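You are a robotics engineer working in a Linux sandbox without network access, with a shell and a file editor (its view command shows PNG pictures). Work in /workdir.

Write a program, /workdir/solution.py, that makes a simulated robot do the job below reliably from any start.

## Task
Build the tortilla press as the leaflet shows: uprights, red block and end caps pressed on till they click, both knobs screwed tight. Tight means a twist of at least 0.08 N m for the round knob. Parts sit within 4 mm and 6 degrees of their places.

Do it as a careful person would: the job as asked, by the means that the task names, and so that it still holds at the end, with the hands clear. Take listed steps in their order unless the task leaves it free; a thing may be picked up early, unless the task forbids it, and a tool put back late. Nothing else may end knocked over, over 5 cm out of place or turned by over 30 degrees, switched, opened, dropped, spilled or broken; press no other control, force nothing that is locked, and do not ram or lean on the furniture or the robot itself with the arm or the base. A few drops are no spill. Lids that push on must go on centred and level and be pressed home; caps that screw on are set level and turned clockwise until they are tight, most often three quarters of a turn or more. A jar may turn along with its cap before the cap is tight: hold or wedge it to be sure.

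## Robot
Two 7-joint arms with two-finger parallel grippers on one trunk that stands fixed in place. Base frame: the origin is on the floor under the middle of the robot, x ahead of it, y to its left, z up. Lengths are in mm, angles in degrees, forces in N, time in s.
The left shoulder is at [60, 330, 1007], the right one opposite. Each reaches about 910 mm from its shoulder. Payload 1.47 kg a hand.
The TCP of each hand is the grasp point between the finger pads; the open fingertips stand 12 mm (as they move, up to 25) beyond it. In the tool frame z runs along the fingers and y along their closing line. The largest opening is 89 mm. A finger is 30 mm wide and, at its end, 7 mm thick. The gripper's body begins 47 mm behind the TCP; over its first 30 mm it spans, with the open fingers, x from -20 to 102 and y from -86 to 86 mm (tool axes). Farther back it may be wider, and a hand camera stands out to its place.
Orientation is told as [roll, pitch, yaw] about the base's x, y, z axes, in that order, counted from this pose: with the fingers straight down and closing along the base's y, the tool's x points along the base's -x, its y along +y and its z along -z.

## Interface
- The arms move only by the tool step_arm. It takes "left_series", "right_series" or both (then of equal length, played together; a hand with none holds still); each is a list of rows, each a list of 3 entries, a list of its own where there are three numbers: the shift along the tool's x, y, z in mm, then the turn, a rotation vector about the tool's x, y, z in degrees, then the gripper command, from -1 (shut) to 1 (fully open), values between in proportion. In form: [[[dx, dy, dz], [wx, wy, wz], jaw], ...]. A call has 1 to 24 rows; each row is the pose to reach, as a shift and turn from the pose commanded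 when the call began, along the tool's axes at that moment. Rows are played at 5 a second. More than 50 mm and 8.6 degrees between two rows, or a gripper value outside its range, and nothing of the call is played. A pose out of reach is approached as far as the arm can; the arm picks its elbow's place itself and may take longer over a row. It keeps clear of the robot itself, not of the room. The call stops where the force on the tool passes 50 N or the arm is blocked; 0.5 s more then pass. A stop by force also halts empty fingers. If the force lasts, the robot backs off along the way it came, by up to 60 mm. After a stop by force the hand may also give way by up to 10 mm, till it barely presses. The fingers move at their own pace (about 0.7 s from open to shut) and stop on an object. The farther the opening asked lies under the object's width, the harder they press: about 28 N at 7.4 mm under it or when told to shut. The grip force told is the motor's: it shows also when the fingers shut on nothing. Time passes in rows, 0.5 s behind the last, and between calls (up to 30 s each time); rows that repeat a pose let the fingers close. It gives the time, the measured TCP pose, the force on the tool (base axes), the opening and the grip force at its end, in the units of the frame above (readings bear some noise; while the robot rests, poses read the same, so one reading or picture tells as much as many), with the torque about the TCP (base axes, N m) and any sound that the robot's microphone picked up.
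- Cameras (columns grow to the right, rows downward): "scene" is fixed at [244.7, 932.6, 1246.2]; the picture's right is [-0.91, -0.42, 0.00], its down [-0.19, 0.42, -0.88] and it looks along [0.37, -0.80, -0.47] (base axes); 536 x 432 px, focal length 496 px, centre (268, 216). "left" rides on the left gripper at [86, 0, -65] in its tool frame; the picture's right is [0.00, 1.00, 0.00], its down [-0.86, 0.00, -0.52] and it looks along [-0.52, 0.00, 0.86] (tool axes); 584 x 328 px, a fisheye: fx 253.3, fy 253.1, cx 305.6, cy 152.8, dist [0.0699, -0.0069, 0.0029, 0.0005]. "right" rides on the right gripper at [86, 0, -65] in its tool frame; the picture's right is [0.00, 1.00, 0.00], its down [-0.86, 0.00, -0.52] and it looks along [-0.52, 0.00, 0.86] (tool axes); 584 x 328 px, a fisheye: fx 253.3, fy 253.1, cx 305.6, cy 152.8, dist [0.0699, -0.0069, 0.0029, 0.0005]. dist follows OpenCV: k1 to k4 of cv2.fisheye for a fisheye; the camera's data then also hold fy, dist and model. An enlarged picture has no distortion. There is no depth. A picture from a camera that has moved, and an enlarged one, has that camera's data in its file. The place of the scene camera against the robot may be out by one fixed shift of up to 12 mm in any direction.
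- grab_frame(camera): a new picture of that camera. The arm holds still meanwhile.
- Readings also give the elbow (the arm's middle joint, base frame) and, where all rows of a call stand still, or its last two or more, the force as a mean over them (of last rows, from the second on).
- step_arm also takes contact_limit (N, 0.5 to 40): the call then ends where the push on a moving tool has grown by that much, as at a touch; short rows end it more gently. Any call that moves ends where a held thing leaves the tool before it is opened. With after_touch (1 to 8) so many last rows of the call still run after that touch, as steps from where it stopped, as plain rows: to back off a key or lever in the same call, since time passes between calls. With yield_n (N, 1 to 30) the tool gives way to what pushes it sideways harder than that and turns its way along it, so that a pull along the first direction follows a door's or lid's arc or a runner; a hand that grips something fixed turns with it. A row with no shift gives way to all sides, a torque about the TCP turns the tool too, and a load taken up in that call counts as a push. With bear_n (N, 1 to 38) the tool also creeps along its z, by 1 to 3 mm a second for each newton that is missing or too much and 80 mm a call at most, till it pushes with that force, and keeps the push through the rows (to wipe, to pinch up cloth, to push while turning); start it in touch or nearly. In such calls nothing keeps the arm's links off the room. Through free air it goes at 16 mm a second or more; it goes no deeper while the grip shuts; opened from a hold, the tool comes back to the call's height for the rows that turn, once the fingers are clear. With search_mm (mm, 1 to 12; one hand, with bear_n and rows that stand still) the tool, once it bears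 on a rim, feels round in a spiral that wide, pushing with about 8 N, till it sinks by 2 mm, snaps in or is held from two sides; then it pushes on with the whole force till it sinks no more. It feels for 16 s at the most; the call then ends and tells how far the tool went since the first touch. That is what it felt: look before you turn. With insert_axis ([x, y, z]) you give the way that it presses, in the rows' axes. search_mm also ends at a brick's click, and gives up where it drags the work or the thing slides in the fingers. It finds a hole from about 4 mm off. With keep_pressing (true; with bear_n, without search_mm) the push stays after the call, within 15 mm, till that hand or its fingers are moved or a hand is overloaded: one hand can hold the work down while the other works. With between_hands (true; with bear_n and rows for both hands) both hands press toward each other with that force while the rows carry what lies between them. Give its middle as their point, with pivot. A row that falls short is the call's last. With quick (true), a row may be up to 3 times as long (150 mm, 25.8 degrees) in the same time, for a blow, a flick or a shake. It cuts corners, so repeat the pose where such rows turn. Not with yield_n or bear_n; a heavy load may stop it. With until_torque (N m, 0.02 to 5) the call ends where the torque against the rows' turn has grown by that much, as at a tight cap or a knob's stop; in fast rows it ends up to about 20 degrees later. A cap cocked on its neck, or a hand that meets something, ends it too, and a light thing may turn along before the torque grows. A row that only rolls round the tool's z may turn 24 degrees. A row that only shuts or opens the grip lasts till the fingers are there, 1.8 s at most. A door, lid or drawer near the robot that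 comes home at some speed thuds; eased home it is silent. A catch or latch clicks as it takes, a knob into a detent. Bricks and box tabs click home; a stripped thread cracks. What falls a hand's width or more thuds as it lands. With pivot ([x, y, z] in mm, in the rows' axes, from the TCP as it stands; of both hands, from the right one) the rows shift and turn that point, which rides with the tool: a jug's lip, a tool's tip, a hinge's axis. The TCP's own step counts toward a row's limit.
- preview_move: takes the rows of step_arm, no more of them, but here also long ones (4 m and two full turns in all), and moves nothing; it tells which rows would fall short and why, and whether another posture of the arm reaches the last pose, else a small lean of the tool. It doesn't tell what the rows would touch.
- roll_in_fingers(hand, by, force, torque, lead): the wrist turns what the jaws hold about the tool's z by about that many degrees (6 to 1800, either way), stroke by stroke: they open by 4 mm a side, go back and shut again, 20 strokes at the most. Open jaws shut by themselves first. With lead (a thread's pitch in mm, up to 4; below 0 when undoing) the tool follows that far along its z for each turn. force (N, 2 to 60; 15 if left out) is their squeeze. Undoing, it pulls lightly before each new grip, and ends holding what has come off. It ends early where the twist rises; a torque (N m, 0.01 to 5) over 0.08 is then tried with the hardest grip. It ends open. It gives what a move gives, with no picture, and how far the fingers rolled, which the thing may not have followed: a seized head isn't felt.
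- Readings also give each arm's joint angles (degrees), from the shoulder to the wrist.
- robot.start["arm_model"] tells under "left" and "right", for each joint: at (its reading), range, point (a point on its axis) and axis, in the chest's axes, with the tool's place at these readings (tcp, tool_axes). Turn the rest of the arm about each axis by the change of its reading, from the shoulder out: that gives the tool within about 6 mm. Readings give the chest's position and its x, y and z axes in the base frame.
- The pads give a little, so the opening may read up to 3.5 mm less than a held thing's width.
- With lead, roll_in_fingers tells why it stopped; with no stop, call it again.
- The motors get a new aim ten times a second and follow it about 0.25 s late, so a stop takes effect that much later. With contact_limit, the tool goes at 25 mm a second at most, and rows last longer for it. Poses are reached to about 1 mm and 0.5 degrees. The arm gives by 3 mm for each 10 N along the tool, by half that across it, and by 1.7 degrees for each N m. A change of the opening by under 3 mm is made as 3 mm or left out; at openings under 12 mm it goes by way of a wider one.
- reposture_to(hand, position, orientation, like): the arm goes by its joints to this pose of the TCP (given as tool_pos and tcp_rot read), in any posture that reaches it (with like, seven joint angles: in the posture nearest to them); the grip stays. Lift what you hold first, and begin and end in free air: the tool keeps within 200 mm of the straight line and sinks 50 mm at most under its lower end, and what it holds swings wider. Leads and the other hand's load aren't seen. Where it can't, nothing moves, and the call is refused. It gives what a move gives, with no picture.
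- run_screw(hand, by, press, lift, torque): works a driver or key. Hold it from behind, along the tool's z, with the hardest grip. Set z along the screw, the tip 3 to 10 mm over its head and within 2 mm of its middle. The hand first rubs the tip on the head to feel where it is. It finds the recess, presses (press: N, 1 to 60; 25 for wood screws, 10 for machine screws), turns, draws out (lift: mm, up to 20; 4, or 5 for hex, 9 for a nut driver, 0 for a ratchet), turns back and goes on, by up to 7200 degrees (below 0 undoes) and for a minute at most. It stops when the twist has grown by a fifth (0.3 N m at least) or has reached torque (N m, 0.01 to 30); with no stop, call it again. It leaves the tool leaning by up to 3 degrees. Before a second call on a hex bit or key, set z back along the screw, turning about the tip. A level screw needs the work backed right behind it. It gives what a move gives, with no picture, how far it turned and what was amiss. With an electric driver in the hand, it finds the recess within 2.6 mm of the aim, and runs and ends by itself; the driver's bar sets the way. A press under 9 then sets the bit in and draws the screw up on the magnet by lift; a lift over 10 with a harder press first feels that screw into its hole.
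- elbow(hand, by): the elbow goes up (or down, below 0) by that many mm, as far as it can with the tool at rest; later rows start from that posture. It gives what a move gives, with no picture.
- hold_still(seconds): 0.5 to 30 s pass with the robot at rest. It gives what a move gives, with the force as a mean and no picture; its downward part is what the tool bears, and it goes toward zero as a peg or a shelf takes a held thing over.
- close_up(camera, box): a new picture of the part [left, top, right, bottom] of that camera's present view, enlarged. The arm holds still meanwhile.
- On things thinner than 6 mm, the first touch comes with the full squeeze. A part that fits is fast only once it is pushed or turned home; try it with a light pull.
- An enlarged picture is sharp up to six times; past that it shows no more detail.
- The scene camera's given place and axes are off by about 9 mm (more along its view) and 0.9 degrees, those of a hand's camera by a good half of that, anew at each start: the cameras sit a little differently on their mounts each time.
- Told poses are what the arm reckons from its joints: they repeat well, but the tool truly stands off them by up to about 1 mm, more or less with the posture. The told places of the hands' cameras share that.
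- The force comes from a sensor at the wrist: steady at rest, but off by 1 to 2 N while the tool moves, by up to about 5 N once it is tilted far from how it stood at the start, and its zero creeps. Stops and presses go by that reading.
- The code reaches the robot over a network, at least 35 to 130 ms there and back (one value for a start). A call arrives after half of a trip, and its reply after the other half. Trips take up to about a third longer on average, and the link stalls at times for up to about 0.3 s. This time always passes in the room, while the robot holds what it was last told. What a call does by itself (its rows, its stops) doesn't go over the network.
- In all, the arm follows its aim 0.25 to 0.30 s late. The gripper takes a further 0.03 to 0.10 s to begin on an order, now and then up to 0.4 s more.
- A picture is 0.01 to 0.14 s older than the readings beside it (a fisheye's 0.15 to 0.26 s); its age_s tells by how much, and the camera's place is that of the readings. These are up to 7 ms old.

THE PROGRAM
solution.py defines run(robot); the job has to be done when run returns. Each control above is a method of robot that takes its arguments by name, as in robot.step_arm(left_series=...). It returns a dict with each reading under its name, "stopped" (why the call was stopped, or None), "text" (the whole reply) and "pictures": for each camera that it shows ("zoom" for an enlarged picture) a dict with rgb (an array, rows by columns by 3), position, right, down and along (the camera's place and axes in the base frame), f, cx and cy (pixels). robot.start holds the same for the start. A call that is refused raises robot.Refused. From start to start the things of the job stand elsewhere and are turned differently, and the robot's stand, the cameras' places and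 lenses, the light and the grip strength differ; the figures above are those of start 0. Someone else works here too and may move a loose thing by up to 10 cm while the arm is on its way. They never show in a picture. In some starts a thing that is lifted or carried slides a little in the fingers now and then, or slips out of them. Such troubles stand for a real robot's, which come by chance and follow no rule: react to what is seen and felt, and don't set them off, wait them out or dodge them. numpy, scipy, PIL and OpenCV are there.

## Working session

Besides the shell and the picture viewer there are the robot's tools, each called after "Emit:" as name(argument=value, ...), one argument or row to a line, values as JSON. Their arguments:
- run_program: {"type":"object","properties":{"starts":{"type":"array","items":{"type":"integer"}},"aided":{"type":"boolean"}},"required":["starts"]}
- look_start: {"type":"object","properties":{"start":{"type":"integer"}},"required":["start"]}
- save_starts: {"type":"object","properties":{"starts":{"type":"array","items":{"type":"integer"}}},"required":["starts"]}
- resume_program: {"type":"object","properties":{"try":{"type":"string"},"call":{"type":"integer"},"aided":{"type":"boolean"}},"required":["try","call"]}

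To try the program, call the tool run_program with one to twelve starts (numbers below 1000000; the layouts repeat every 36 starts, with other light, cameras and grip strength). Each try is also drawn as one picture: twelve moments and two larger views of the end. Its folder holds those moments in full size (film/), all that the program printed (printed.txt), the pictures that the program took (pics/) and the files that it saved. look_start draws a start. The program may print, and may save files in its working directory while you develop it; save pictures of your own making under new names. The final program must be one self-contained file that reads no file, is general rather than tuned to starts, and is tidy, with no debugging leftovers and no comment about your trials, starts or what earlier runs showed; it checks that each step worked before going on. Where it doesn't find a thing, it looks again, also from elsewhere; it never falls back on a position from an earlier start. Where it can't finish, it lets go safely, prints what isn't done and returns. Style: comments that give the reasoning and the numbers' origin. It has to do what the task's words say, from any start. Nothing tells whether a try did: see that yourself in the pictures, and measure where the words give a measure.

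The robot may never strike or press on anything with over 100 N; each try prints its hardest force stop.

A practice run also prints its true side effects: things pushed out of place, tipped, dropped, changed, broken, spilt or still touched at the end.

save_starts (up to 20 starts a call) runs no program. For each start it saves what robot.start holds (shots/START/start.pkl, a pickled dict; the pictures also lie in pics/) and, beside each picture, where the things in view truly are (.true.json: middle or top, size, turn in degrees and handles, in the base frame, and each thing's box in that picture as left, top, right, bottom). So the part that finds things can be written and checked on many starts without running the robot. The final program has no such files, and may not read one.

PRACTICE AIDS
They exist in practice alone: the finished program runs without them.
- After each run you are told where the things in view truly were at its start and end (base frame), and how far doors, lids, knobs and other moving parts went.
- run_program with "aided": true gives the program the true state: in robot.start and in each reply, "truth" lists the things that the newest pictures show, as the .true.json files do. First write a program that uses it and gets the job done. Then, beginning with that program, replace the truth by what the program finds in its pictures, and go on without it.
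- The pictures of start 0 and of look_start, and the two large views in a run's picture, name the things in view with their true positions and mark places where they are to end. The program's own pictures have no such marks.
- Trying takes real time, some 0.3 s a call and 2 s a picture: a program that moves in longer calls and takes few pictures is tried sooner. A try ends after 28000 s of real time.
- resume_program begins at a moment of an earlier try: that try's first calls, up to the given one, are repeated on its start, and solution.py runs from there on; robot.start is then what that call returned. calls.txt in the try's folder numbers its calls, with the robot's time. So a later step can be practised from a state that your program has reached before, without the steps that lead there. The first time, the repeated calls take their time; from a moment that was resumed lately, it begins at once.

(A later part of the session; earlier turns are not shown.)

View /tmp/sheet.png

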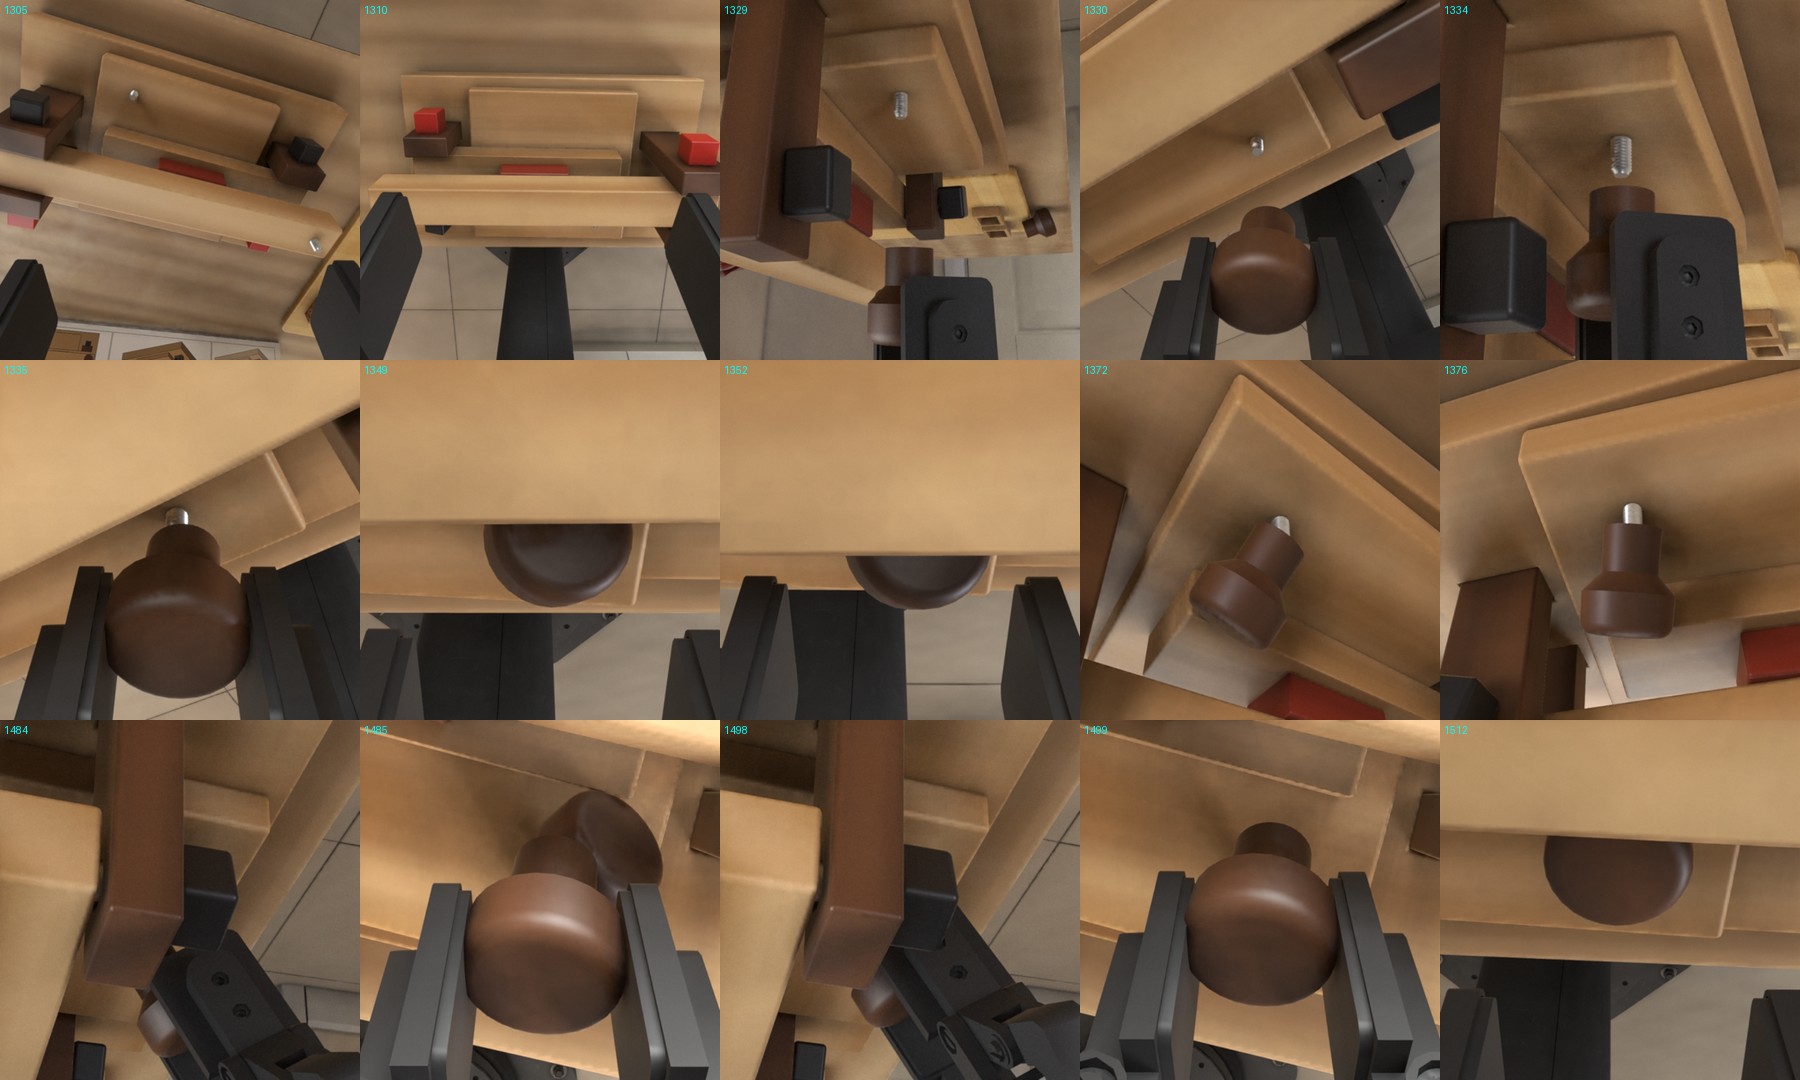

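```bash
cd /workdir; wc -l src/*; cat src/k_job.py
```

```text
   100 src/a_geom.py
   125 src/b_shape.py
   250 src/c_parts.py
   233 src/d_vision.py
   265 src/e_arm.py
   196 src/f_bench.py
   305 src/g_plan.py
   289 src/h_find.py
   669 src/i_hands.py
    99 src/j_base.py
   276 src/k_job.py
  2807 total


# ----------------------------------------------------------------------------
# The steps of the leaflet
# ----------------------------------------------------------------------------
class Builder(Hands):
    def started(self, shape, seat):
        """A loose part of this shape that an earlier attempt has left on its way into the seat, or None."""
        if len(self.free) == 2:
            self.make_sure(shape)
            for thing in self.bench.loose(shape):
                if engaged(shape, inv(self.bench.press) @ thing.T, [seat]):
                    return thing
        return None

    def fetch(self, shape, hosts, seat, way, lean_limit, tip, radius):
        """Takes a part and lines it up before its seat on the hosts. way: how it goes in, in the press frame;
        tip: its point that leads. Returns the arm, the tool's pose at the seat, and the way's direction."""
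        press = self.bench.press
        holding = [arm for arm in self.arms if arm.held]
        arm = holding[0] if holding else self.take(shape, Goal(press @ seat, press[:3, :3] @ way, lean_limit, tip))
        checkpoint(self.link, self.bench, "taken " + shape.name)  # DEBUG
        tool = self.line_up(arm, hosts, seat, way, lean_limit, tip, radius)
        return arm, tool, self.bench.press[:3, :3] @ unit(way)

    def mount(self, thing, seat):
        thing.seat, thing.T = seat, self.bench.press @ seat

    def push_on(self, shape, seat):
        """Sets an upright or the block 11 mm into its hole, lets it drop the rest of the way, and presses it home."""
        hosts = self.bench.every(PLATE) if shape is BLOCK else self.bench.frame
        seat, (foot, top) = hosts[0].seat @ seat, np.sort(shape.corners[:, 2])[[0, -1]]
        thing = self.started(shape, seat)
        if not thing:
            arm, tool, way = self.fetch(shape, hosts, shifted(seat, (ENTRY[shape] - 11) * Z), -18 * Z, 55, foot * Z, 60)
            with self.way_out(arm):
                left = self.advance(arm, tool, way, (14.5, 12.5, 8, 0), 8)
                if left > 8:
                    left = self.feel_in(arm, tool, way)
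                if left > 8:
                    raise Trouble(f"the {shape.name} does not go into its hole")
            thing = self.let_go(arm)
        thing.T = self.bench.press @ seat
        self.recheck()
        self.press_down(apply(seat, top * Z))
        if self.link.clicks == self.clicks:
            raise Trouble(f"the {shape.name} did not click")
        self.mount(thing, seat)

    def lay(self, shape, seat):
        """Lays the plate or the lever between its uprights. Caught on one, it turns in the fingers at 3 N."""
        thing = self.started(shape, seat)
        if not thing:
            arm, tool, way = self.fetch(shape, self.bench.frame, seat, -39 * Z, 16, HINGES[shape], 100)
            with self.way_out(arm):
                for aside in (0, 1.3, -1.3, 2.6, -2.6):     # the uprights leave it 1 mm to either side
                    beside = shifted(tool, aside * self.bench.press[:3, 1])
                    arm.move(shifted(beside, -37 * way), 2)
                    left = self.advance(arm, beside, way, (34, 31, 28, 16, 6, 2.5, -3), 2)
                    if left < 24:
                        break
                if left > 6:
                    raise Trouble(f"the {shape.name} does not go between the uprights")
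            thing = self.let_go(arm)
        self.mount(thing, seat)
        try:
            self.straighten(thing, 0.9)
        except Trouble:
            thing.seat = None
            raise

    def straighten(self, thing, play):
        """Sees to it that the plate or the lever lies within play mm of its hinge line and 1.5 mm of the middle line.
        Between their uprights both can swing by 3 degrees."""
        bench, shape = self.bench, thing.shape
        seat, hinge = SEATS[shape][0], HINGES[shape]
        points = np.array([hinge, hinge * (-0.6, 0, 1)])
        for tries in range(4):
            self.measure([thing], apply(seat, hinge * (0.3, 0, 1)), 135, (-90, 90))
            errors = apply(thing.seat, points) - apply(seat, points)
            log("  errors", errors)  # DEBUG
            if abs(errors[0, 0]) < play + 0.2 * tries and abs(errors[1, 1]) < 1.5 + 0.3 * tries:
                return
            plan = plan_move(bench, self.free, [thing], Goal(bench.press @ seat, 0 * Z, 31), stops=False)
            if plan is None or tries == 3:
                break
            self.grasp(plan)
            shift = apply(bench.press, apply(seat, points)) - apply(bench.press, apply(thing.seat, points))
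            swing = np.degrees((errors[1, 1] - errors[0, 1]) / (points[0, 0] - points[1, 0]))
            pivot = apply(thing.T, hinge)
            tool = pose(pivot + shift[0] * (1, 1, 0), turn(Z, swing)) @ pose(-pivot) @ plan.arm.pose
            self.nudge(plan.arm, tool)
            self.let_go(plan.arm)
            self.mount(thing, seat)
        raise Trouble(f"the {shape.name} does not lie straight")

    def pin(self, shape, seat):
        """Slides a pin through two uprights and what lies between them, halfway between their holes."""
        bench, length = self.bench, shape.corners[:, 2].max()
        host, = bench.every(PLATE if shape is LONG_PIN else LEVER)
        thing, way = self.started(shape, seat), bench.press[:3, 1]
        if self.failures and not thing:
            self.straighten(host, 0.6)
        if thing:   # it is in the first hole already, so fingertips will do
            arm = self.free[int(thing.middle[1] < 0)]
            left = (apply(bench.press @ seat, 0 * Z) - thing.T[:3, 3]) @ way
            tool = shifted(self.pusher(arm, apply(thing.T, -16 * Z), way), left * way)
        else:
            aim = shifted(seat, 0.5 * (apply(host.seat, HINGES[host.shape]) - seat[:3, 3]) * X)
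            arm, tool, way = self.fetch(shape, bench.frame, aim, (length + 7) * Y, 20, length * Z, 80)
            left = length
        stops = np.r_[left + 4, left + 1.5, np.arange(left - 4, 3, -9.5), -1]
        with self.way_out(arm):
            # Pushed at one end, the whole press slides at about 4 N. More takes the other hand behind it.
            left = self.advance(arm, tool, way, stops, 3, 3)
            if left > 3:
                arm.shift(-1.5 * way, 2)
                with self.backing(arm, apply(bench.press, (seat[0, 3], 85, -9)), way) as idle:
                    for _ in range(3):
                        if left > 3 and not thing:
                            left = self.feel_in(arm, tool, way)
                            self.ease(idle)
                        if left > 3:
                            left = self.advance(arm, tool, way, stops[stops < left - 1], 9)
            if left > 3:
                raise Trouble(f"the {shape.name} does not go through")
        if thing:
            arm.move(shifted(arm.pose, -12 * way) @ pose((0, 0, -30)))
        self.mount(thing or self.let_go(arm), seat)

    def cap(self, shape, seat):
        """Presses a cap onto the end of its pin, while the other hand backs the pin's head."""
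        bench = self.bench
        pin = min(bench.every(LONG_PIN, SHORT_PIN), key=lambda pin: gap(pin.seat, seat)[0])
        thing, way = self.started(shape, seat), -bench.press[:3, 1]
        if thing:   # it hangs on the pin already, so fingertips will do
            arm = self.arms[int(thing.middle[1] < 0)]
            tool = self.pusher(arm, apply(thing.T, 18 * Z), way)
            stops = (8, -3)
        else:
            arm, tool, way = self.fetch(shape, bench.frame, seat, -19 * Y, 20, 0 * Z, 45)
            stops = (16, 13.5, 9, 4, -2)
        with self.way_out(arm), self.backing(arm, apply(pin.T, -16 * Z), way) as idle:
            checkpoint(self.link, self.bench, "backed")  # DEBUG
            left = self.advance(arm, tool, way, stops, 4)
            if left > 10 and not thing:
                left = self.feel_in(arm, tool, way)
            if left > 10:
                raise Trouble("the cap does not go onto its pin")
            self.squeeze(way, idle)
        if thing:
            arm.move(shifted(arm.pose, -12 * way) @ pose((0, 0, -30)))
        thing = thing or self.let_go(arm)
        if self.link.clicks == self.clicks:
            raise Trouble("the cap did not click")
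        self.mount(thing, seat)

    def find_studs(self):
        """Measures the plate and the lever. Returns the knobs' seats on them, in the press frame."""
        hosts = self.bench.every(PLATE) + self.bench.every(LEVER)
        self.measure(hosts, vec(-10, 0, 45), 150, (-90, 90))
        return [host.seat @ inv(SEATS[host.shape][0]) @ seat for host, seat in zip(hosts, SEATS[KNOB])]

    def tighten(self, knob, stud, seat):
        """Screws a knob tight, and by it draws its stud sideways to the seat."""
        aside = (seat - stud)[1, 3]
        self.screw(knob, (self.bench.press @ stud)[2, 3], aside * self.bench.press[:3, 1])
        self.mount(knob, shifted(stud, aside * Y))

    def knob(self, shape, seat):
        """Sets a knob on its stud and screws it tight."""
        upper = int(seat[2, 3] > 50)
        host, = self.bench.every(LEVER if upper else PLATE)
        stud = self.find_studs()[upper]
        thing = self.started(shape, stud)
        if not thing:
            arm, tool, way = self.fetch(shape, [host], shifted(stud, 6 * Z), -12 * Z, 32, 0 * Z, 45)
            with self.way_out(arm):     # the stud's first 4 to 5 mm go in freely
                left = self.advance(arm, tool, way, (9, 6.5, 3, -3), 3)
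                if left > 3:
                    left = self.feel_in(arm, tool, way)
                if left > 3:
                    raise Trouble("the knob does not go onto its stud")
            thing = self.let_go(arm)
            checkpoint(self.link, self.bench, "knob set")  # DEBUG
        self.tighten(thing, stud, seat)

    def square(self):
        """The plate and the lever can swing by some mm on their pins, and each may take the other along.
        So both are measured again, and drawn straight by their knobs."""
        knobs = sorted(self.bench.every(KNOB), key=lambda knob: knob.seat[2, 3])
        for tries in range(6):
            crooked = []
            for knob, stud, seat in zip(knobs, self.find_studs(), SEATS[KNOB]):
                self.mount(knob, stud)
                log("  stud off", (stud - seat)[:3, 3])  # DEBUG
                if abs((stud - seat)[1, 3]) > 1.6 + 0.25 * tries:   # the task allows 4 mm
                    crooked.append((knob, stud, seat))
            if not crooked:
                return
            self.tighten(*crooked[0])
        raise Trouble("they keep swinging aside")

    def look_round(self):
        self.bench.things.clear()
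        self.find_base()
        left, right = (self.calibrate(arm) for arm in self.arms)
        if max(gap(left, right)) > 5:
            for arm in self.arms:
                arm.mount_error = np.eye(4)
            raise Trouble("the two cameras do not agree on the base")
        self.bench.press = nudged(left, difference(right, left) / 2)
        self.bench.table = self.bench.press[2, 3] - BASE_HEIGHT
        self.survey()
        for shape in KIT:   # a part that is taken to lie elsewhere might be run into, or have another laid on it
            with contextlib.suppress(Trouble):
                self.make_sure(shape)

    def steps(self):
        """What is to be done, in the leaflet's order: a name and a function for each step."""
        yield "finding the kit", self.look_round
        yield "setting the base straight", functools.partial(slide_base, self)
        names = {CAP: ("the short pin's cap", "the long pin's cap"), KNOB: ("the plate's knob", "the lever's knob")}
        order = ((CHEEK, self.push_on), (POST, self.push_on), (PLATE, self.lay), (LONG_PIN, self.pin),
                 (BLOCK, self.push_on), (LEVER, self.lay), (SHORT_PIN, self.pin), (CAP, self.cap), (KNOB, self.knob))
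        for shape, step in order:
            usual = [f"the {which}{shape.name}" for which in (("first ", "second ") if KIT[shape] > 1 else ("",))]
            for name, seat in zip(names.get(shape, usual), SEATS[shape]):
                yield name, functools.partial(step, shape, seat)
        yield "setting plate and lever straight", self.square

    def attempt(self, name, step):
        """Does a step, and tells whether it worked. After a failure it looks at the press anew;
        after each three, a held part is laid down and taken again."""
        self.watched, self.clicks = [], self.link.clicks
        for self.failures in range(9):
            try:
                self.recheck()
                for arm in self.arms:
                    if arm.held and self.failures and self.failures % 3 == 0:
                        self.lay_aside(arm)
                step()
                return True
            except Exception as trouble:    # whatever went wrong, the hands have to be looked after
                print(f"{name}: {trouble}")
                log("TROUBLE", name, trouble if isinstance(trouble, Trouble) else traceback.format_exc(limit=-3))  # DEBUG
                stop_on_trouble()  # DEBUG
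                self.shoved = bool(self.bench.every(*KIT))
                for arm in self.arms:
                    arm.busy = False
        return False

    def leave(self):
        """Puts down what is still held, and takes both hands clear."""
        for arm in self.arms:
            with contextlib.suppress(Trouble):
                if arm.held:
                    self.lay_aside(arm)
            with contextlib.suppress(Trouble):
                if arm.held:    # then on whatever is under it
                    arm.shift((self.bench.table - arm.pose[2, 3]) * Z, 3, contact_limit=3)
                    self.let_go(arm)
            with contextlib.suppress(Trouble):
                if self.bench.things:
                    park(self.bench, arm)


def run(robot):
    builder = Builder(Link(robot), Bench())
    steps = list(builder.steps())
    builder, steps = resumed(builder, steps)  # DEBUG
    while steps and builder.attempt(*steps[0]):
        checkpoint(builder.link, builder.bench, steps[0][0].replace("'", ""))  # DEBUG
        steps.pop(0)
    builder.leave()
    print("Not done: " + ", ".join(name for name, _ in steps) if steps else "The press is built.")
```

```bash
cd /workdir; cat src/i_hands.py
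```

```text
# ----------------------------------------------------------------------------
# Looking about
# ----------------------------------------------------------------------------
class Eyes:
    """Looks for things with the hands' cameras, and keeps the bench up to date."""

    def __init__(self, link, bench):
        self.link, self.bench, self.arms = link, bench, link.arms
        self.centre = None      # where the base was found; the kit is laid out round it
        # Of the present step: from where it has been watched, how often it has failed, and the clicks before it.
        self.watched, self.failures, self.clicks = [], 0, 0
        self.shoved = False     # whether the press may have moved since it was last measured

    @property
    def free(self):
        return [arm for arm in self.arms if not arm.held and not arm.busy]

    def go(self, arm, T, then=None):
        """Travels to T, with the other hand out of the way unless it is at work."""
        other = arm.other
        near = min(np.linalg.norm((other.pose - P)[:2, 3]) for P in (T, arm.pose, (T + arm.pose) / 2))
        if near < 420 and not other.busy:
            try:
                park(self.bench, other)
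            except Trouble:     # this hand may be what is in its way
                park(self.bench, arm)
                park(self.bench, other)
        travel(self.bench, arm, T, then)

    def viewpoint(self, arm, point, distance, bearing=None, slant=25):
        """A tool pose from which the camera sees a point from that far, slant degrees off the vertical,
        and if it can, from the given bearing; else from farther and lower. Returns its cost too."""
        best = (np.inf, None)
        for farther in (0, 60, 130, 210):
            options = []
            for twist, tilt in itertools.product(range(0, 360, 15), (-30, -15, 0, 15, 30)):
                # The camera sees from 5 to 42 degrees off the fingers' line, with the picture's middle at 31.
                R, wanted = turn(Z, twist) @ turn(Y, -tilt) @ DOWN, max(slant, min(slant + farther / 8, 55))
                slope = np.clip(wanted, tilt + 5, tilt + 42)
                eye = point + (distance + farther) * turn(Z, twist) @ turn(Y, -slope) @ Z
                cost = abs(slope - wanted) / 8 + ((slope - tilt - 25) / 20) ** 2
                cost += gap(pose(rotation=R), arm.pose)[1] / 180
                if bearing is not None:
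                    cost += (wrap(twist + 180 - bearing) / 30) ** 2
                options.append((cost + farther / 20, pose(eye - R @ CAMERA_MOUNT[:3, 3], R)))
            tools = np.array([T for _, T in options])
            costs = vec(*(cost for cost, _ in options)) + arm_cost(arm, tools)
            costs[self.bench.hand_room(arm, tools, FULL_OPENING) < 15] = np.inf
            best = min(best, (costs.min(), tools[costs.argmin()]), key=lambda option: option[0])
            if best[0] < 5 + farther / 20:
                break
        return best

    def look_from(self, arm, point, radius, distance, bearing=None, slant=25):
        cost, T = self.viewpoint(arm, point, distance, bearing, slant)
        if not np.isfinite(cost):
            raise Trouble(f"the {arm.side} camera cannot get a view")
        arm.asked_opening = FULL_OPENING
        self.go(arm, T)
        return arm.look(point, radius)

    def look_at(self, point, radius, distance, bearing=None, slant=25):
        """The same, with the free hand that is better placed."""
        def cost(arm):
            return self.viewpoint(arm, point, distance, bearing, slant)[0] + gap(arm.pose, pose(point))[0] / 250

        return self.look_from(min(self.free, key=cost), point, radius, distance, bearing, slant)

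    def find_base(self):
        """Looks from where the hands stand, and if need be from other places at that height."""
        for shift in ((0, 0), (60, -120), (-40, 240), (100, -120)):
            results = []
            for arm in self.arms:
                if any(shift):
                    arm.move(arm.within_reach(shifted(arm.pose, (shift[0], arm.sign * shift[1], 0))))
                results.append(base_in(arm.look(apply(arm.pose @ CAMERA_MOUNT, 300 * Z), 270)))
            quality, T = best_of(results)
            if quality > 0.55:
                base = Thing(BASE, pose(T[:3, 3], turn(Z, heading(T[:3, 0]))))
                base.seat, self.centre, self.bench.table = np.eye(4), T[:3, 3], T[2, 3] - BASE_HEIGHT
                self.bench.things.append(base)
                return
        raise Trouble("the base is nowhere to be seen")

    def calibrate(self, arm):
        """Finds how the camera truly sits on the hand, from views of the base with the hand turned and tilted.
        Returns the base's pose."""
        bench, middle = self.bench, self.bench.press[:3, 3]
        toward = heading(arm.shoulder - middle)
        views, near = [], []
        for distance, bearing, slant in ((320, 50, 20), (270, 70, 60), (300, 140, 25), (320, 215, 0)):
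            views.append(self.look_from(arm, middle, 175, distance, toward + arm.sign * bearing, slant))
            if bearing < 90:    # facing away from the robot, the black fingers have something light behind them
                near.append(arm.look(arm.pose[:3, 3], 68))
                near[-1].hands = []
        score, T, error = mount_from(views, near, bench.press)
        arm.mount_error = arm.mount_error @ error
        log("calibrate", arm.side, pp(T), score, np.round(difference(arm.mount_error, np.eye(4)), 2).tolist())  # DEBUG
        if score < 0.5:
            raise Trouble(f"the {arm.side} camera's pictures of the base do not agree")
        bench.press = T
        white = np.median([sample(view.blurred(3), view.project(T[None, None, :3, 3]))[0, 0] for view in views], 0)
        arm.white = white / white.mean()
        return T

    def scan(self, spots, slant=0):
        """A chart from pictures of these spots on the table, 480 mm wide each."""
        spots = np.array([(x, y, self.bench.table + 10) for x, y in spots])
        views = [self.look_at(spot, 240, 340, 0 if slant == 0 else 180, slant) for spot in spots]
        return Chart(views, spots.min(0) - 240, spots.max(0) + (330, 240, 0), self.bench.table + 20)

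    def survey(self):
        """Finds the kit and what else stands about. The parts lie up to 530 mm to either side of the base."""
        ring = ((-70, 220), (-70, 440), (130, 440), (130, 220))
        chart = self.scan([self.centre[:2] + (x, side * y) for side in (1, -1) for x, y in ring])
        find_furniture(self.bench, chart)
        for shape, count in KIT.items():
            search(self.bench, chart, shape, count, self.bench.table + vec(0, 5, 10))
        find_clutter(self.bench, chart)
        overlay("survey a", chart.views[:4], [(t.shape, t.T) for t in self.bench.things])  # DEBUG
        overlay("survey b", chart.views[4:], [(t.shape, t.T) for t in self.bench.things])  # DEBUG

    def floors(self, near):
        """The heights that a part may lie on there: table, board, half on each, base and plate."""
        on_press = np.linalg.norm(near[:2] - self.bench.press[:2, 3]) < 300
        return self.bench.table + vec(0, 5, 10, BASE_HEIGHT, BASE_HEIGHT + 14)[:5 if on_press else 3]

    def inspect(self, thing):
        """Looks at a thing from near by, from as many sides as it takes to be sure how it lies."""
        shape, views, quality = thing.shape, [], 0
        middle = np.r_[thing.middle[:2], min(thing.middle[2], self.bench.table + 60)]
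        reach = shape.radius + 30
        for bearing in (215, 140, 285, 70, 0):
            views.append(self.look_at(middle, reach, 130 + 0.9 * shape.radius, bearing, 38))
            if len(views) < 2:
                continue
            chart = Chart(views, middle - reach, middle + reach, middle[2])
            results = [settle(self.bench, thing, thing.T, views)]
            results += candidates(self.bench, chart, thing, 1, self.floors(middle))
            quality, T = best_of(results)
            # Only its hole tells one end of an upright or a cap from the other.
            spots = np.concatenate([shape.seen_spots(apply(inv(T), view.camera[:3, 3])) for view in views])
            told = shape not in (CHEEK, POST, CAP) or COLOURS.index("hole") in spots[:, 3]
            if (quality > SURE and told) or (quality < LIKELY and len(views) > 2):
                break
        log("inspect", shape.name, len(views), quality, pp(T), gap(T, thing.T))  # DEBUG
        overlay("inspect " + shape.name, views, [(shape, T)], 0.5)  # DEBUG
        if quality > LIKELY + 0.05:
            thing.T, thing.sure = T, True

    def hunt(self, shape, near):
        """Searches for a missing part round a place, then all over the table from other places than before."""
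        areas = [[near[:2] + (x, y) for x, y in ((-40, 70), (60, -70))]] if near is not None else []
        areas += [[self.centre[:2] + (x, y) for y in ys for x in (-110, 110)]
                  for ys in ((-110, 110), (330, 560), (-330, -560))]
        count = len(self.bench.every(shape))
        for slant, spots in itertools.product((0, 25), areas):
            search(self.bench, self.scan(spots, slant), shape, KIT[shape] - count, self.floors(np.mean(spots, 0)))
            if len(self.bench.every(shape)) > count:
                return
        self.bench.phantoms.clear()
        raise Trouble(f"a {shape.name} is nowhere to be seen")

    def make_sure(self, shape):
        """Sees to it that all loose parts of a shape are known, and how they lie."""
        bench = self.bench
        for _ in range(8):
            doubtful = [thing for thing in bench.loose(shape) if not thing.sure]
            if doubtful:
                self.inspect(doubtful[0])
                if not doubtful[0].sure:
                    bench.dismiss(doubtful[0])
                    self.hunt(shape, doubtful[0].middle)
            elif len(bench.every(shape)) < KIT[shape]:
                self.hunt(shape, None)
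            else:
                return
        raise Trouble(f"a {shape.name} cannot be made out")

    def group(self, things, spread):
        """Mounted things as one body, in the press frame."""
        level = pose(self.bench.press[:3, 3], turn(Z, heading(self.bench.press[:3, 0])))
        members = [(thing.shape, thing.seat) for thing in things]
        return Body(members, level, spread, self.bench.screens(things, level[:3, 3]))

    def fit_press(self, views):
        """Measures where the press stands, as this camera sees it from here. Tells whether it was seen.
        A fit has a reach of about 5 mm, so a poor one is begun anew from places round about."""
        tries = []
        for x, y in sorted(itertools.product((0, -8, 8), repeat=2), key=np.linalg.norm):
            frame = self.group(self.bench.frame, (3, 3, 1.5, 0.2, 0.2, 1.5))
            frame.T = frame.start = frame.T @ pose((x, y, 0))
            fit_all([frame], views, (6, 3, 1.5))
            tries.append((frame.score, frame.T))
            if frame.score > 0.6:
                break
        score, T = best_of(tries)
        log("  press", difference(T, self.bench.press), score, len(tries))  # DEBUG
        if score > 0.42:
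            self.bench.press = T
        return score > 0.42

    def find_press(self):
        """Searches for the press round its last place, in case it has been moved."""
        bench = self.bench
        yaw, members = heading(bench.press[:3, 0]), [(thing.shape, thing.seat) for thing in bench.mounted]
        for slant, aside in ((0, 60), (25, 130)):
            chart = self.scan([bench.press[:2, 3] + (0, y) for y in (aside, -aside)], slant)
            guesses = chart.guesses(BASE, Z, [bench.table], 4, (yaw - 60, yaw + 60), members)
            fits = [fit(members, T, chart.views, (5, 5, 1, 0.2, 0.2, 3), (8, 4, 2))
                    for _, T in guesses + [(0, bench.press)]]
            score, T = best_of(fits)
            log("find press", score, difference(T, bench.press), [g[0] for g in guesses], [f[0] for f in fits])  # DEBUG
            overlay("find press", chart.views, [(s, T @ p) for s, p in members])  # DEBUG
            if score > 0.45:
                bench.press = T
                return
        raise Trouble("the base is nowhere to be seen")


# ----------------------------------------------------------------------------
# Picking up, putting down and pressing
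# ----------------------------------------------------------------------------
GIVE, SIDE_GIVE = 0.4, 0.15     # mm by which an arm gives for each N, along a push and across it
ROLL_OPENING = 39.0     # between two strokes on a knob
KNOB_HOLD = 23.5        # the fingertips' height over a knob's foot; its head reaches from 19 to 32 mm


class Hands(Eyes):
    def grasp(self, plan):
        arm, thing = plan.arm, plan.thing
        back = pose((0, 0, -APPROACH))
        size = thing.shape.radius + 20
        # Two looks on the way in, a good 30 degrees apart, fix its place to some tenths of a mm.
        ready = thing.T @ plan.tool @ back
        arm.asked_opening = FULL_OPENING
        aside = [arm.within_reach(shifted(ready @ pose((x, 0, -20)), 65 * Z)) for x in (-60, -30, 0)]
        room = np.minimum(self.bench.hand_room(arm, np.array(aside), FULL_OPENING), 20)
        self.go(arm, aside[np.argmax(room)], thing.T @ plan.tool)
        views = [arm.look(thing.middle, size)]
        arm.asked_opening = plan.opening
        travel(self.bench, arm, ready)
        views.append(arm.look(thing.middle, size))
        quality, T = judge(self.bench, thing, thing.T, views, (3, 3, 2, 3, 3, 3), (5, 2.5, 1.5))
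        # Highlights on rounded edges feign a tilt of some degrees, so lying flat is given the benefit of the doubt.
        up = max(thing.shape.rests, key=lambda up: T[2, :3] @ up)
        if angle(T[:3, :3] @ up, Z) < 9:
            level = pose(np.r_[T[:2, 3], thing.T[2, 3]], aligning(T[:3, :3] @ up, Z) @ T[:3, :3])
            flat = judge(self.bench, thing, level, views, (2, 2, 0.3, 0.1, 0.1, 2), (4, 2.5, 1.5))
            log("  flat", flat[0], quality, difference(T, flat[1]))  # DEBUG
            quality, T = flat if flat[0] > quality - 0.04 else (quality, T)
        log("  pick fit", quality, difference(T, thing.T))  # DEBUG
        overlay("pick " + thing.shape.name, views, [(thing.shape, T)], 0.6)  # DEBUG
        if quality < LIKELY or gap(T, thing.T)[0] > 6:
            raise Trouble(f"the {thing.shape.name} is not where it was")
        thing.T = T
        tool = T @ plan.tool
        arm.follow(line_poses(arm.pose, tool @ pose((0, 0, -14)), 12))
        if arm.move(tool, 3, contact_limit=7):
            log("  touched at", difference(arm.pose, tool), arm.force)  # DEBUG
            if gap(arm.pose, tool)[0] > 4:
                arm.move(tool @ back)
                raise Trouble(f"the fingers met something on the way to the {thing.shape.name}")
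            arm.shift(1.5 * Z)
        there = arm.pose
        arm.grip(0)
        log("  grip", arm.opening, plan.width, difference(there, tool))  # DEBUG
< truncated lines 270-413 >
...host.T, host.start), host.score)  # DEBUG
        overlay("compare " + shape.name, aside + own, [(s, body.T @ p) for body in (part, host) for s, p in body.members])  # DEBUG
        if host.score < 0.35:
            raise Trouble("the press is not where it was")
        if part.score < 0.35:
            raise Trouble(f"the {shape.name} does not sit in the fingers as it should")
        arm.in_hand, arm.held.T = in_hand, arm.pose @ in_hand
        return host.T

    def line_up(self, arm, hosts, seat, way, lean_limit, tip, radius):
        """Brings the held part to the start of its way in. Returns the tool's pose for the part at its seat."""
        frame, gripped = self.bench.press, arm.in_hand
        seat = seat @ self.best_twin(arm, Goal(frame @ seat, frame[:3, :3] @ way, lean_limit, tip))
        spot = apply(frame, apply(seat, tip) - way + 4 * unit(way))

        def tool(back=0):
            return frame @ shifted(seat, -back * way) @ inv(arm.in_hand)

        # It is first checked from 45 mm higher, where neither a slide nor a moved press does harm.
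        above = arm.within_reach(shifted(tool(1), 45 * Z))
        self.go(arm, above, tool())
        if arm.pinned and not self.failures:    # it could hardly make up for what the cameras will find
            unwind(self.bench, arm, above)
            travel(self.bench, arm, above, tool())
        arm.busy = True
        try:
            watched = self.watch(arm, hosts, tool(1), spot, radius)
            frame = self.compare(arm, hosts, spot + 25 * Z, radius + 25, gripped, watched)
            for _ in range(3):
                before = tool()
                travel(self.bench, arm, tool(1), tool())
                frame = self.compare(arm, hosts, spot, radius, gripped, watched)
                if max(gap(tool(), before)) < 2:
                    break
        finally:    # the hand that came last leaves first
            park(self.bench, arm.other)
            arm.busy = False
        return tool()

    def advance(self, arm, tool, way, stops, limit, jolt=0):
        """Goes toward a tool pose along a unit vector, halting so many mm short of it, till the push has grown by
        limit, or by jolt more while it moves. The arm is off by about 0.5 mm anew after each move,
        so only half of each error is put right. Returns how many mm are left."""
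        idle = arm.force
        for short in stops:
            error = difference(arm.pose, tool)
            error[:3] -= (error[:3] @ way) * way
            # While the tool moves, the sensor is off by up to 2 N.
            stopped = arm.move(nudged(shifted(tool, -short * way), error / 2), 1.2, contact_limit=max(limit + jolt, 3))
            log("   advance", short, inv(pose(rotation=self.bench.press[:3, :3]))[:3, :3] @ difference(arm.pose, tool)[:3], difference(arm.pose, tool)[3:], arm.force - idle, bool(stopped))  # DEBUG
            if stopped or (idle - arm.force) @ way > limit:
                break
            if np.linalg.norm(np.cross(arm.pose[:3, 3] - tool[:3, 3], way)) > 3:
                raise Trouble(f"the {arm.side} arm cannot keep to its line")
        return (tool[:3, 3] - arm.pose[:3, 3]) @ way

    def feel_in(self, arm, tool, way):
        """Gets the held part off the rim on which it has landed. A steady push mostly does it; else it feels round
        for the hole, which may drag the press by some mm. Returns how many mm are left."""
        start = arm.pose
        for search in ({}, {"search_mm": 3}):
            if (arm.pose - start)[:3, 3] @ way < 2.5:
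                arm.stay(2, bear_n=9, insert_axis=(arm.pose[:3, :3].T @ way).tolist(), **search)
                log("   feel in", search, self.link.last["stopped"], difference(arm.pose, tool), arm.force)  # DEBUG
                self.shoved |= bool(search)
                arm.check_hold()
        return (tool[:3, 3] - arm.pose[:3, 3]) @ way

    @contextlib.contextmanager
    def way_out(self, arm):
        """If what is done in here goes wrong, the hand goes back the way it came.
        A part that sticks is left where it is, or it would drag the press along."""
        start, idle = arm.pose, arm.force
        try:
            yield
        except Trouble:
            self.ease({arm: idle})
            back = unit((start - arm.pose)[:3, 3])
            for T in line_poses(arm.pose, start, 9):
                arm.move(T, 4)
                if arm.held and (idle - arm.force) @ back > 3 + 5 * back[2]:
                    self.ease({arm: idle})
                    self.let_go(arm)
                    break
            raise

    def step(self, hands, shifts):
        """Shifts the hands together. The second row lets the forces settle."""
        self.link.call("step_arm", **{hand.side + "_series": hand.rows([shifted(hand.pose, shift)] * 2)
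                                      for hand, shift in zip(hands, shifts)})

    def ease(self, idle):
        """Takes the load off the hands; idle holds the force that each reads when free.
        Two hands have to ease off together, or the one would shove the press."""
        for _ in range(8):
            forces = np.array([hand.force - free for hand, free in idle.items()])
            if np.linalg.norm(forces, axis=1).max() > 3:
                self.step(idle, 1.3 * SIDE_GIVE * forces)
                log("   ease", [hand.force - free for hand, free in idle.items()])  # DEBUG

    def press_down(self, top):
        """Presses with shut fingertips on a point of the press, given in its frame, till there is a click."""
        bench = self.bench
        tools = np.array([bench.press @ pose(top + tip_reach(0) * Z, hand_rotation(twist)) for twist in (0, 180)])
        costs = [np.minimum(arm_cost(arm, tools), 99) + [max(gap(T, arm.pose)) / 100 for T in tools]
                 for arm in self.arms]
        a, k = np.unravel_index(np.argmin(costs), (2, 2))
        arm, tool = self.arms[a], tools[k]
        arm.asked_opening = 0
        self.go(arm, shifted(tool, 30 * Z), tool)
        idle = {arm: arm.force}
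        with self.way_out(arm):
            if self.advance(arm, tool, -Z, (14, -4), 4) < 20 and self.link.clicks == self.clicks:
                self.squeeze(-Z, idle)
        arm.shift(35 * Z)

    def pusher(self, arm, point, way):
        """Takes shut fingertips near a point, to push it along a level way. Returns the tool's pose at the touch."""
        bench, tools, back = self.bench, [], pose((0, 0, -110))
        for twist, bearing, tilt in itertools.product(range(0, 360, 30), range(-75, 76, 15), (15, 25, 35, 45, 55)):
            R = hand_rotation(twist, tilt * np.cross(turn(Z, bearing) @ way, Z))
            ahead = R.T @ way
            # The tips are 30 x 14 mm. A corner of them touches, or the whole of an edge that lies square to the way.
            touch = np.r_[(15, 7) * np.tanh(6 * ahead[:2]), tip_reach(0)]
            depth = np.abs(ahead[:2]) @ (15, 7) - ahead[:2] @ touch[:2]
            tools.append(pose(point - R @ touch - depth * way, R))
        tools = np.array(tools)
        near = pose(-14 * way) @ tools
        apart = np.minimum(*(bench.hand_room(arm, stack, 0, bench.things) for stack in (tools, near @ back)))
        costs = arm_cost(arm, tools) + arm_cost(arm, near @ back) / 2 + 0.3 / np.maximum(tools[:, :3, 2] @ way, 0.01)
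        costs += np.where((bench.hand_room(arm, near, 0) > 8) & (apart > 5), 50 / np.maximum(apart, 1), np.inf)
        arm.asked_opening = 0
        for k in np.argsort(costs)[:30:5]:
            log("  pusher", costs[k], pp(tools[k]), apart[k])  # DEBUG
            with contextlib.suppress(Trouble):
                if np.isfinite(costs[k]):
                    # It comes along its fingers: straight above, the other arm's wrist may be in the way.
                    self.go(arm, near[k] @ back, tools[k])
                    travel(bench, arm, near[k])
                    return tools[k]
        raise Trouble(f"the {arm.side} hand cannot get there to push")

    @contextlib.contextmanager
    def backing(self, arm, point, way):
        """Meanwhile the other hand's fingertips hold a point of the press against this hand's push along a way.
        Gives the forces that the hands read when free."""
        other, arm.busy, self.shoved = arm.other, True, True
        tool = self.pusher(other, point, -way)
        idle = {arm: arm.force, other: other.force}
        try:
            self.advance(other, tool, -way, (7, -3), 2.5)
            yield idle
        finally:
            self.ease(idle)
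            other.follow([shifted(other.pose, 14 * way) @ pose((0, 0, -back)) for back in (0, 40, 80)])
            arm.busy = False

    def squeeze(self, way, idle):
        """Pushes along a way in small steps till there is a click. idle: for the hand that pushes,
        and for one that holds against it, the force that it reads when free. Under load an arm strays aside,
        which would cock the part and shove the press, so each step yields to the sideways force."""
        ways = np.array([way, -way][:len(idle)])
        for _ in range(26):
            forces = np.array([hand.force - free for hand, free in idle.items()])
            push, *holds = pushes = -(forces * ways).sum(1)
            log("   squeeze", forces, [hand.pose[:3, 3] for hand in idle], self.link.clicks - self.clicks)  # DEBUG
            if self.link.clicks > self.clicks or push > 40:      # push fits take up to about 35 N
                break
            # Holding with 2 N more keeps a pin's head on its upright.
            lengths = vec(1.5, *(np.clip(GIVE * (push + 2 - hold) + 1.5 * (push > 3), -2, 3) for hold in holds))
            self.step(idle, lengths[:, None] * ways + np.clip(SIDE_GIVE * (forces + pushes[:, None] * ways), -1.2, 1.2))
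        self.ease(idle)

    def stroke(self, arm, knob, place):
        """The longest run of tool poses at a place, clockwise 3 degrees apart, in which the parted fingers have room.
        Between the lever and the post, the plate's knob leaves them about 40 degrees."""
        tools = np.array([pose(place, hand_rotation(twist)) for twist in range(720, 0, -3)])
        free = (self.bench.hand_room(arm, tools, ROLL_OPENING + 2, [knob]) > 0) & (np.abs(arm.posture(tools)[1]) < 150)
        runs = [np.arange(k, k + np.argmin(np.r_[free[k:k + 57], False])) for k in range(120)]
        return tools[min(runs, key=lambda run: arm_cost(arm, tools[run]).max(initial=0) - len(run) / 4)]

    def screw(self, knob, floor, shift):
        """Screws a knob down to a floor, stroke by stroke, draws it aside by shift and tightens it once more.
        Its thread takes 6 turns of 1 mm. The twist is about twice the 0.08 N m that the task asks for."""
        def place():
            return np.r_[knob.T[:2, 3], floor + KNOB_HOLD + tip_reach(30)]

        strokes = {arm: self.stroke(arm, knob, place()) for arm in self.arms}
        arm = min(self.arms, key=lambda arm: arm_cost(arm, strokes[arm]).max(initial=0) - len(strokes[arm]) / 4)
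        stroke = strokes[arm]
        log("  stroke", arm.side, len(stroke), [len(s) for s in strokes.values()])  # DEBUG
        if len(stroke) < 6:
            raise Trouble("there is no room to turn the knob")
        arm.asked_opening = ROLL_OPENING
        self.go(arm, shifted(stroke[0], 42 * Z), stroke[-1])
        views = [arm.look(knob.middle, 40)]
        arm.move(shifted(stroke[0], 22 * Z))
        views.append(arm.look(knob.middle, 40))
        upright = pose(np.r_[knob.T[:2, 3], floor + 3])
        score, knob.T = fit(alone(KNOB), upright, views, (2, 2, 3, 0.3, 0.3, 0.1), (6, 3, 1.5))
        log("  knob", score, difference(knob.T, upright))  # DEBUG
        overlay("screw", views, [(KNOB, knob.T)], 0.6)  # DEBUG
        if score < 0.45:
            raise Trouble("the knob is not on its stud")
        stroke = pose(place() - stroke[0, :3, 3]) @ stroke
        height, by, rolled, stops = np.clip(knob.T[2, 3] - floor, 0, 6), 3 * (len(stroke) - 1), 0, 0
        try:
            while stops < 2:
                if rolled > 3400 or arm.move(shifted(stroke[0], max(height - rolled / 360, 0) * Z), 6, contact_limit=8):
                    raise Trouble("the knob does not get tight")
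                if stops:
                    arm.grip(0)
                    self.nudge(arm, shifted(arm.pose, shift))
                    stroke, shift, arm.asked_opening = pose(shift) @ stroke, 0 * Z, ROLL_OPENING
                reply = self.link.call("roll_in_fingers", hand=arm.side, by=by, torque=0.15, lead=1)
                rolled += max(reply["fingers rolled"], 15)
                stops = stops + 1 if "twist" in (reply["stopped"] or "") else 0
                log("   rolled", rolled, reply["stopped"], arm.force)  # DEBUG
        finally:
            arm.shift(45 * Z, 12)

    def nudge(self, arm, tool):
        """Makes a short move exactly; each try ends up to 0.7 mm off its aim."""
        for _ in range(4):
            if np.linalg.norm((arm.pose - tool)[:2, 3]) > 0.4:
                arm.move(tool, 1, contact_limit=12)
                log("   nudge", difference(arm.pose, tool), arm.force)  # DEBUG

    def measure(self, things, spot, radius, bearings):
        """Looks at the press from the given sides of it, and measures how it stands and how the things lie on it."""
        bench = self.bench
        for lost in (False, True):
            if lost:
                self.find_press()
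            point, yaw = apply(bench.press, spot), heading(bench.press[:3, 0])
            views = [self.look_at(point, radius, 120 + radius, yaw + bearing, 30) for bearing in bearings]
            if self.fit_press(views):
                break
        bodies = [self.group(bench.frame, (1, 1, 1, 0.2, 0.2, 0.4))]
        for thing in things:    # each may have swung about its hinge
            hinge = pose(apply(thing.seat, HINGES[thing.shape]))
            tries = [Body([(thing.shape, inv(hinge) @ thing.seat)], bench.press @ hinge @ pose(rotation=turn(Z, yaw)),
                          (2, 1.5, 0.7, 0.4, 0.5, 1.5), bench.screens([thing], thing.middle)) for yaw in (0, -2, 2)]
            fit_all(tries, views, (5, 2.5, 1.5))
            bodies.append(max(tries, key=lambda body: body.score))
        fit_all(bodies, views, (2.5, 1.2), each_shaky(views))
        overlay("measure", views, [(s, body.T @ p) for body in bodies for s, p in body.members])  # DEBUG
        for thing, body in zip(things, bodies[1:]):
            log("  measure", thing.shape.name, body.score, pp(inv(SEATS[thing.shape][0]) @ inv(bodies[0].T) @ body.T @ body.members[0][1]), bodies[0].score)  # DEBUG
            if body.score < 0.35:
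                raise Trouble(f"the {thing.shape.name} is not where it was put")
            thing.seat = inv(bodies[0].T) @ body.T @ body.members[0][1]
        bench.press, self.shoved = bodies[0].T, False

    def recheck(self):
        if self.shoved:
            self.measure([], 0 * Z, 170, (-90,))
```

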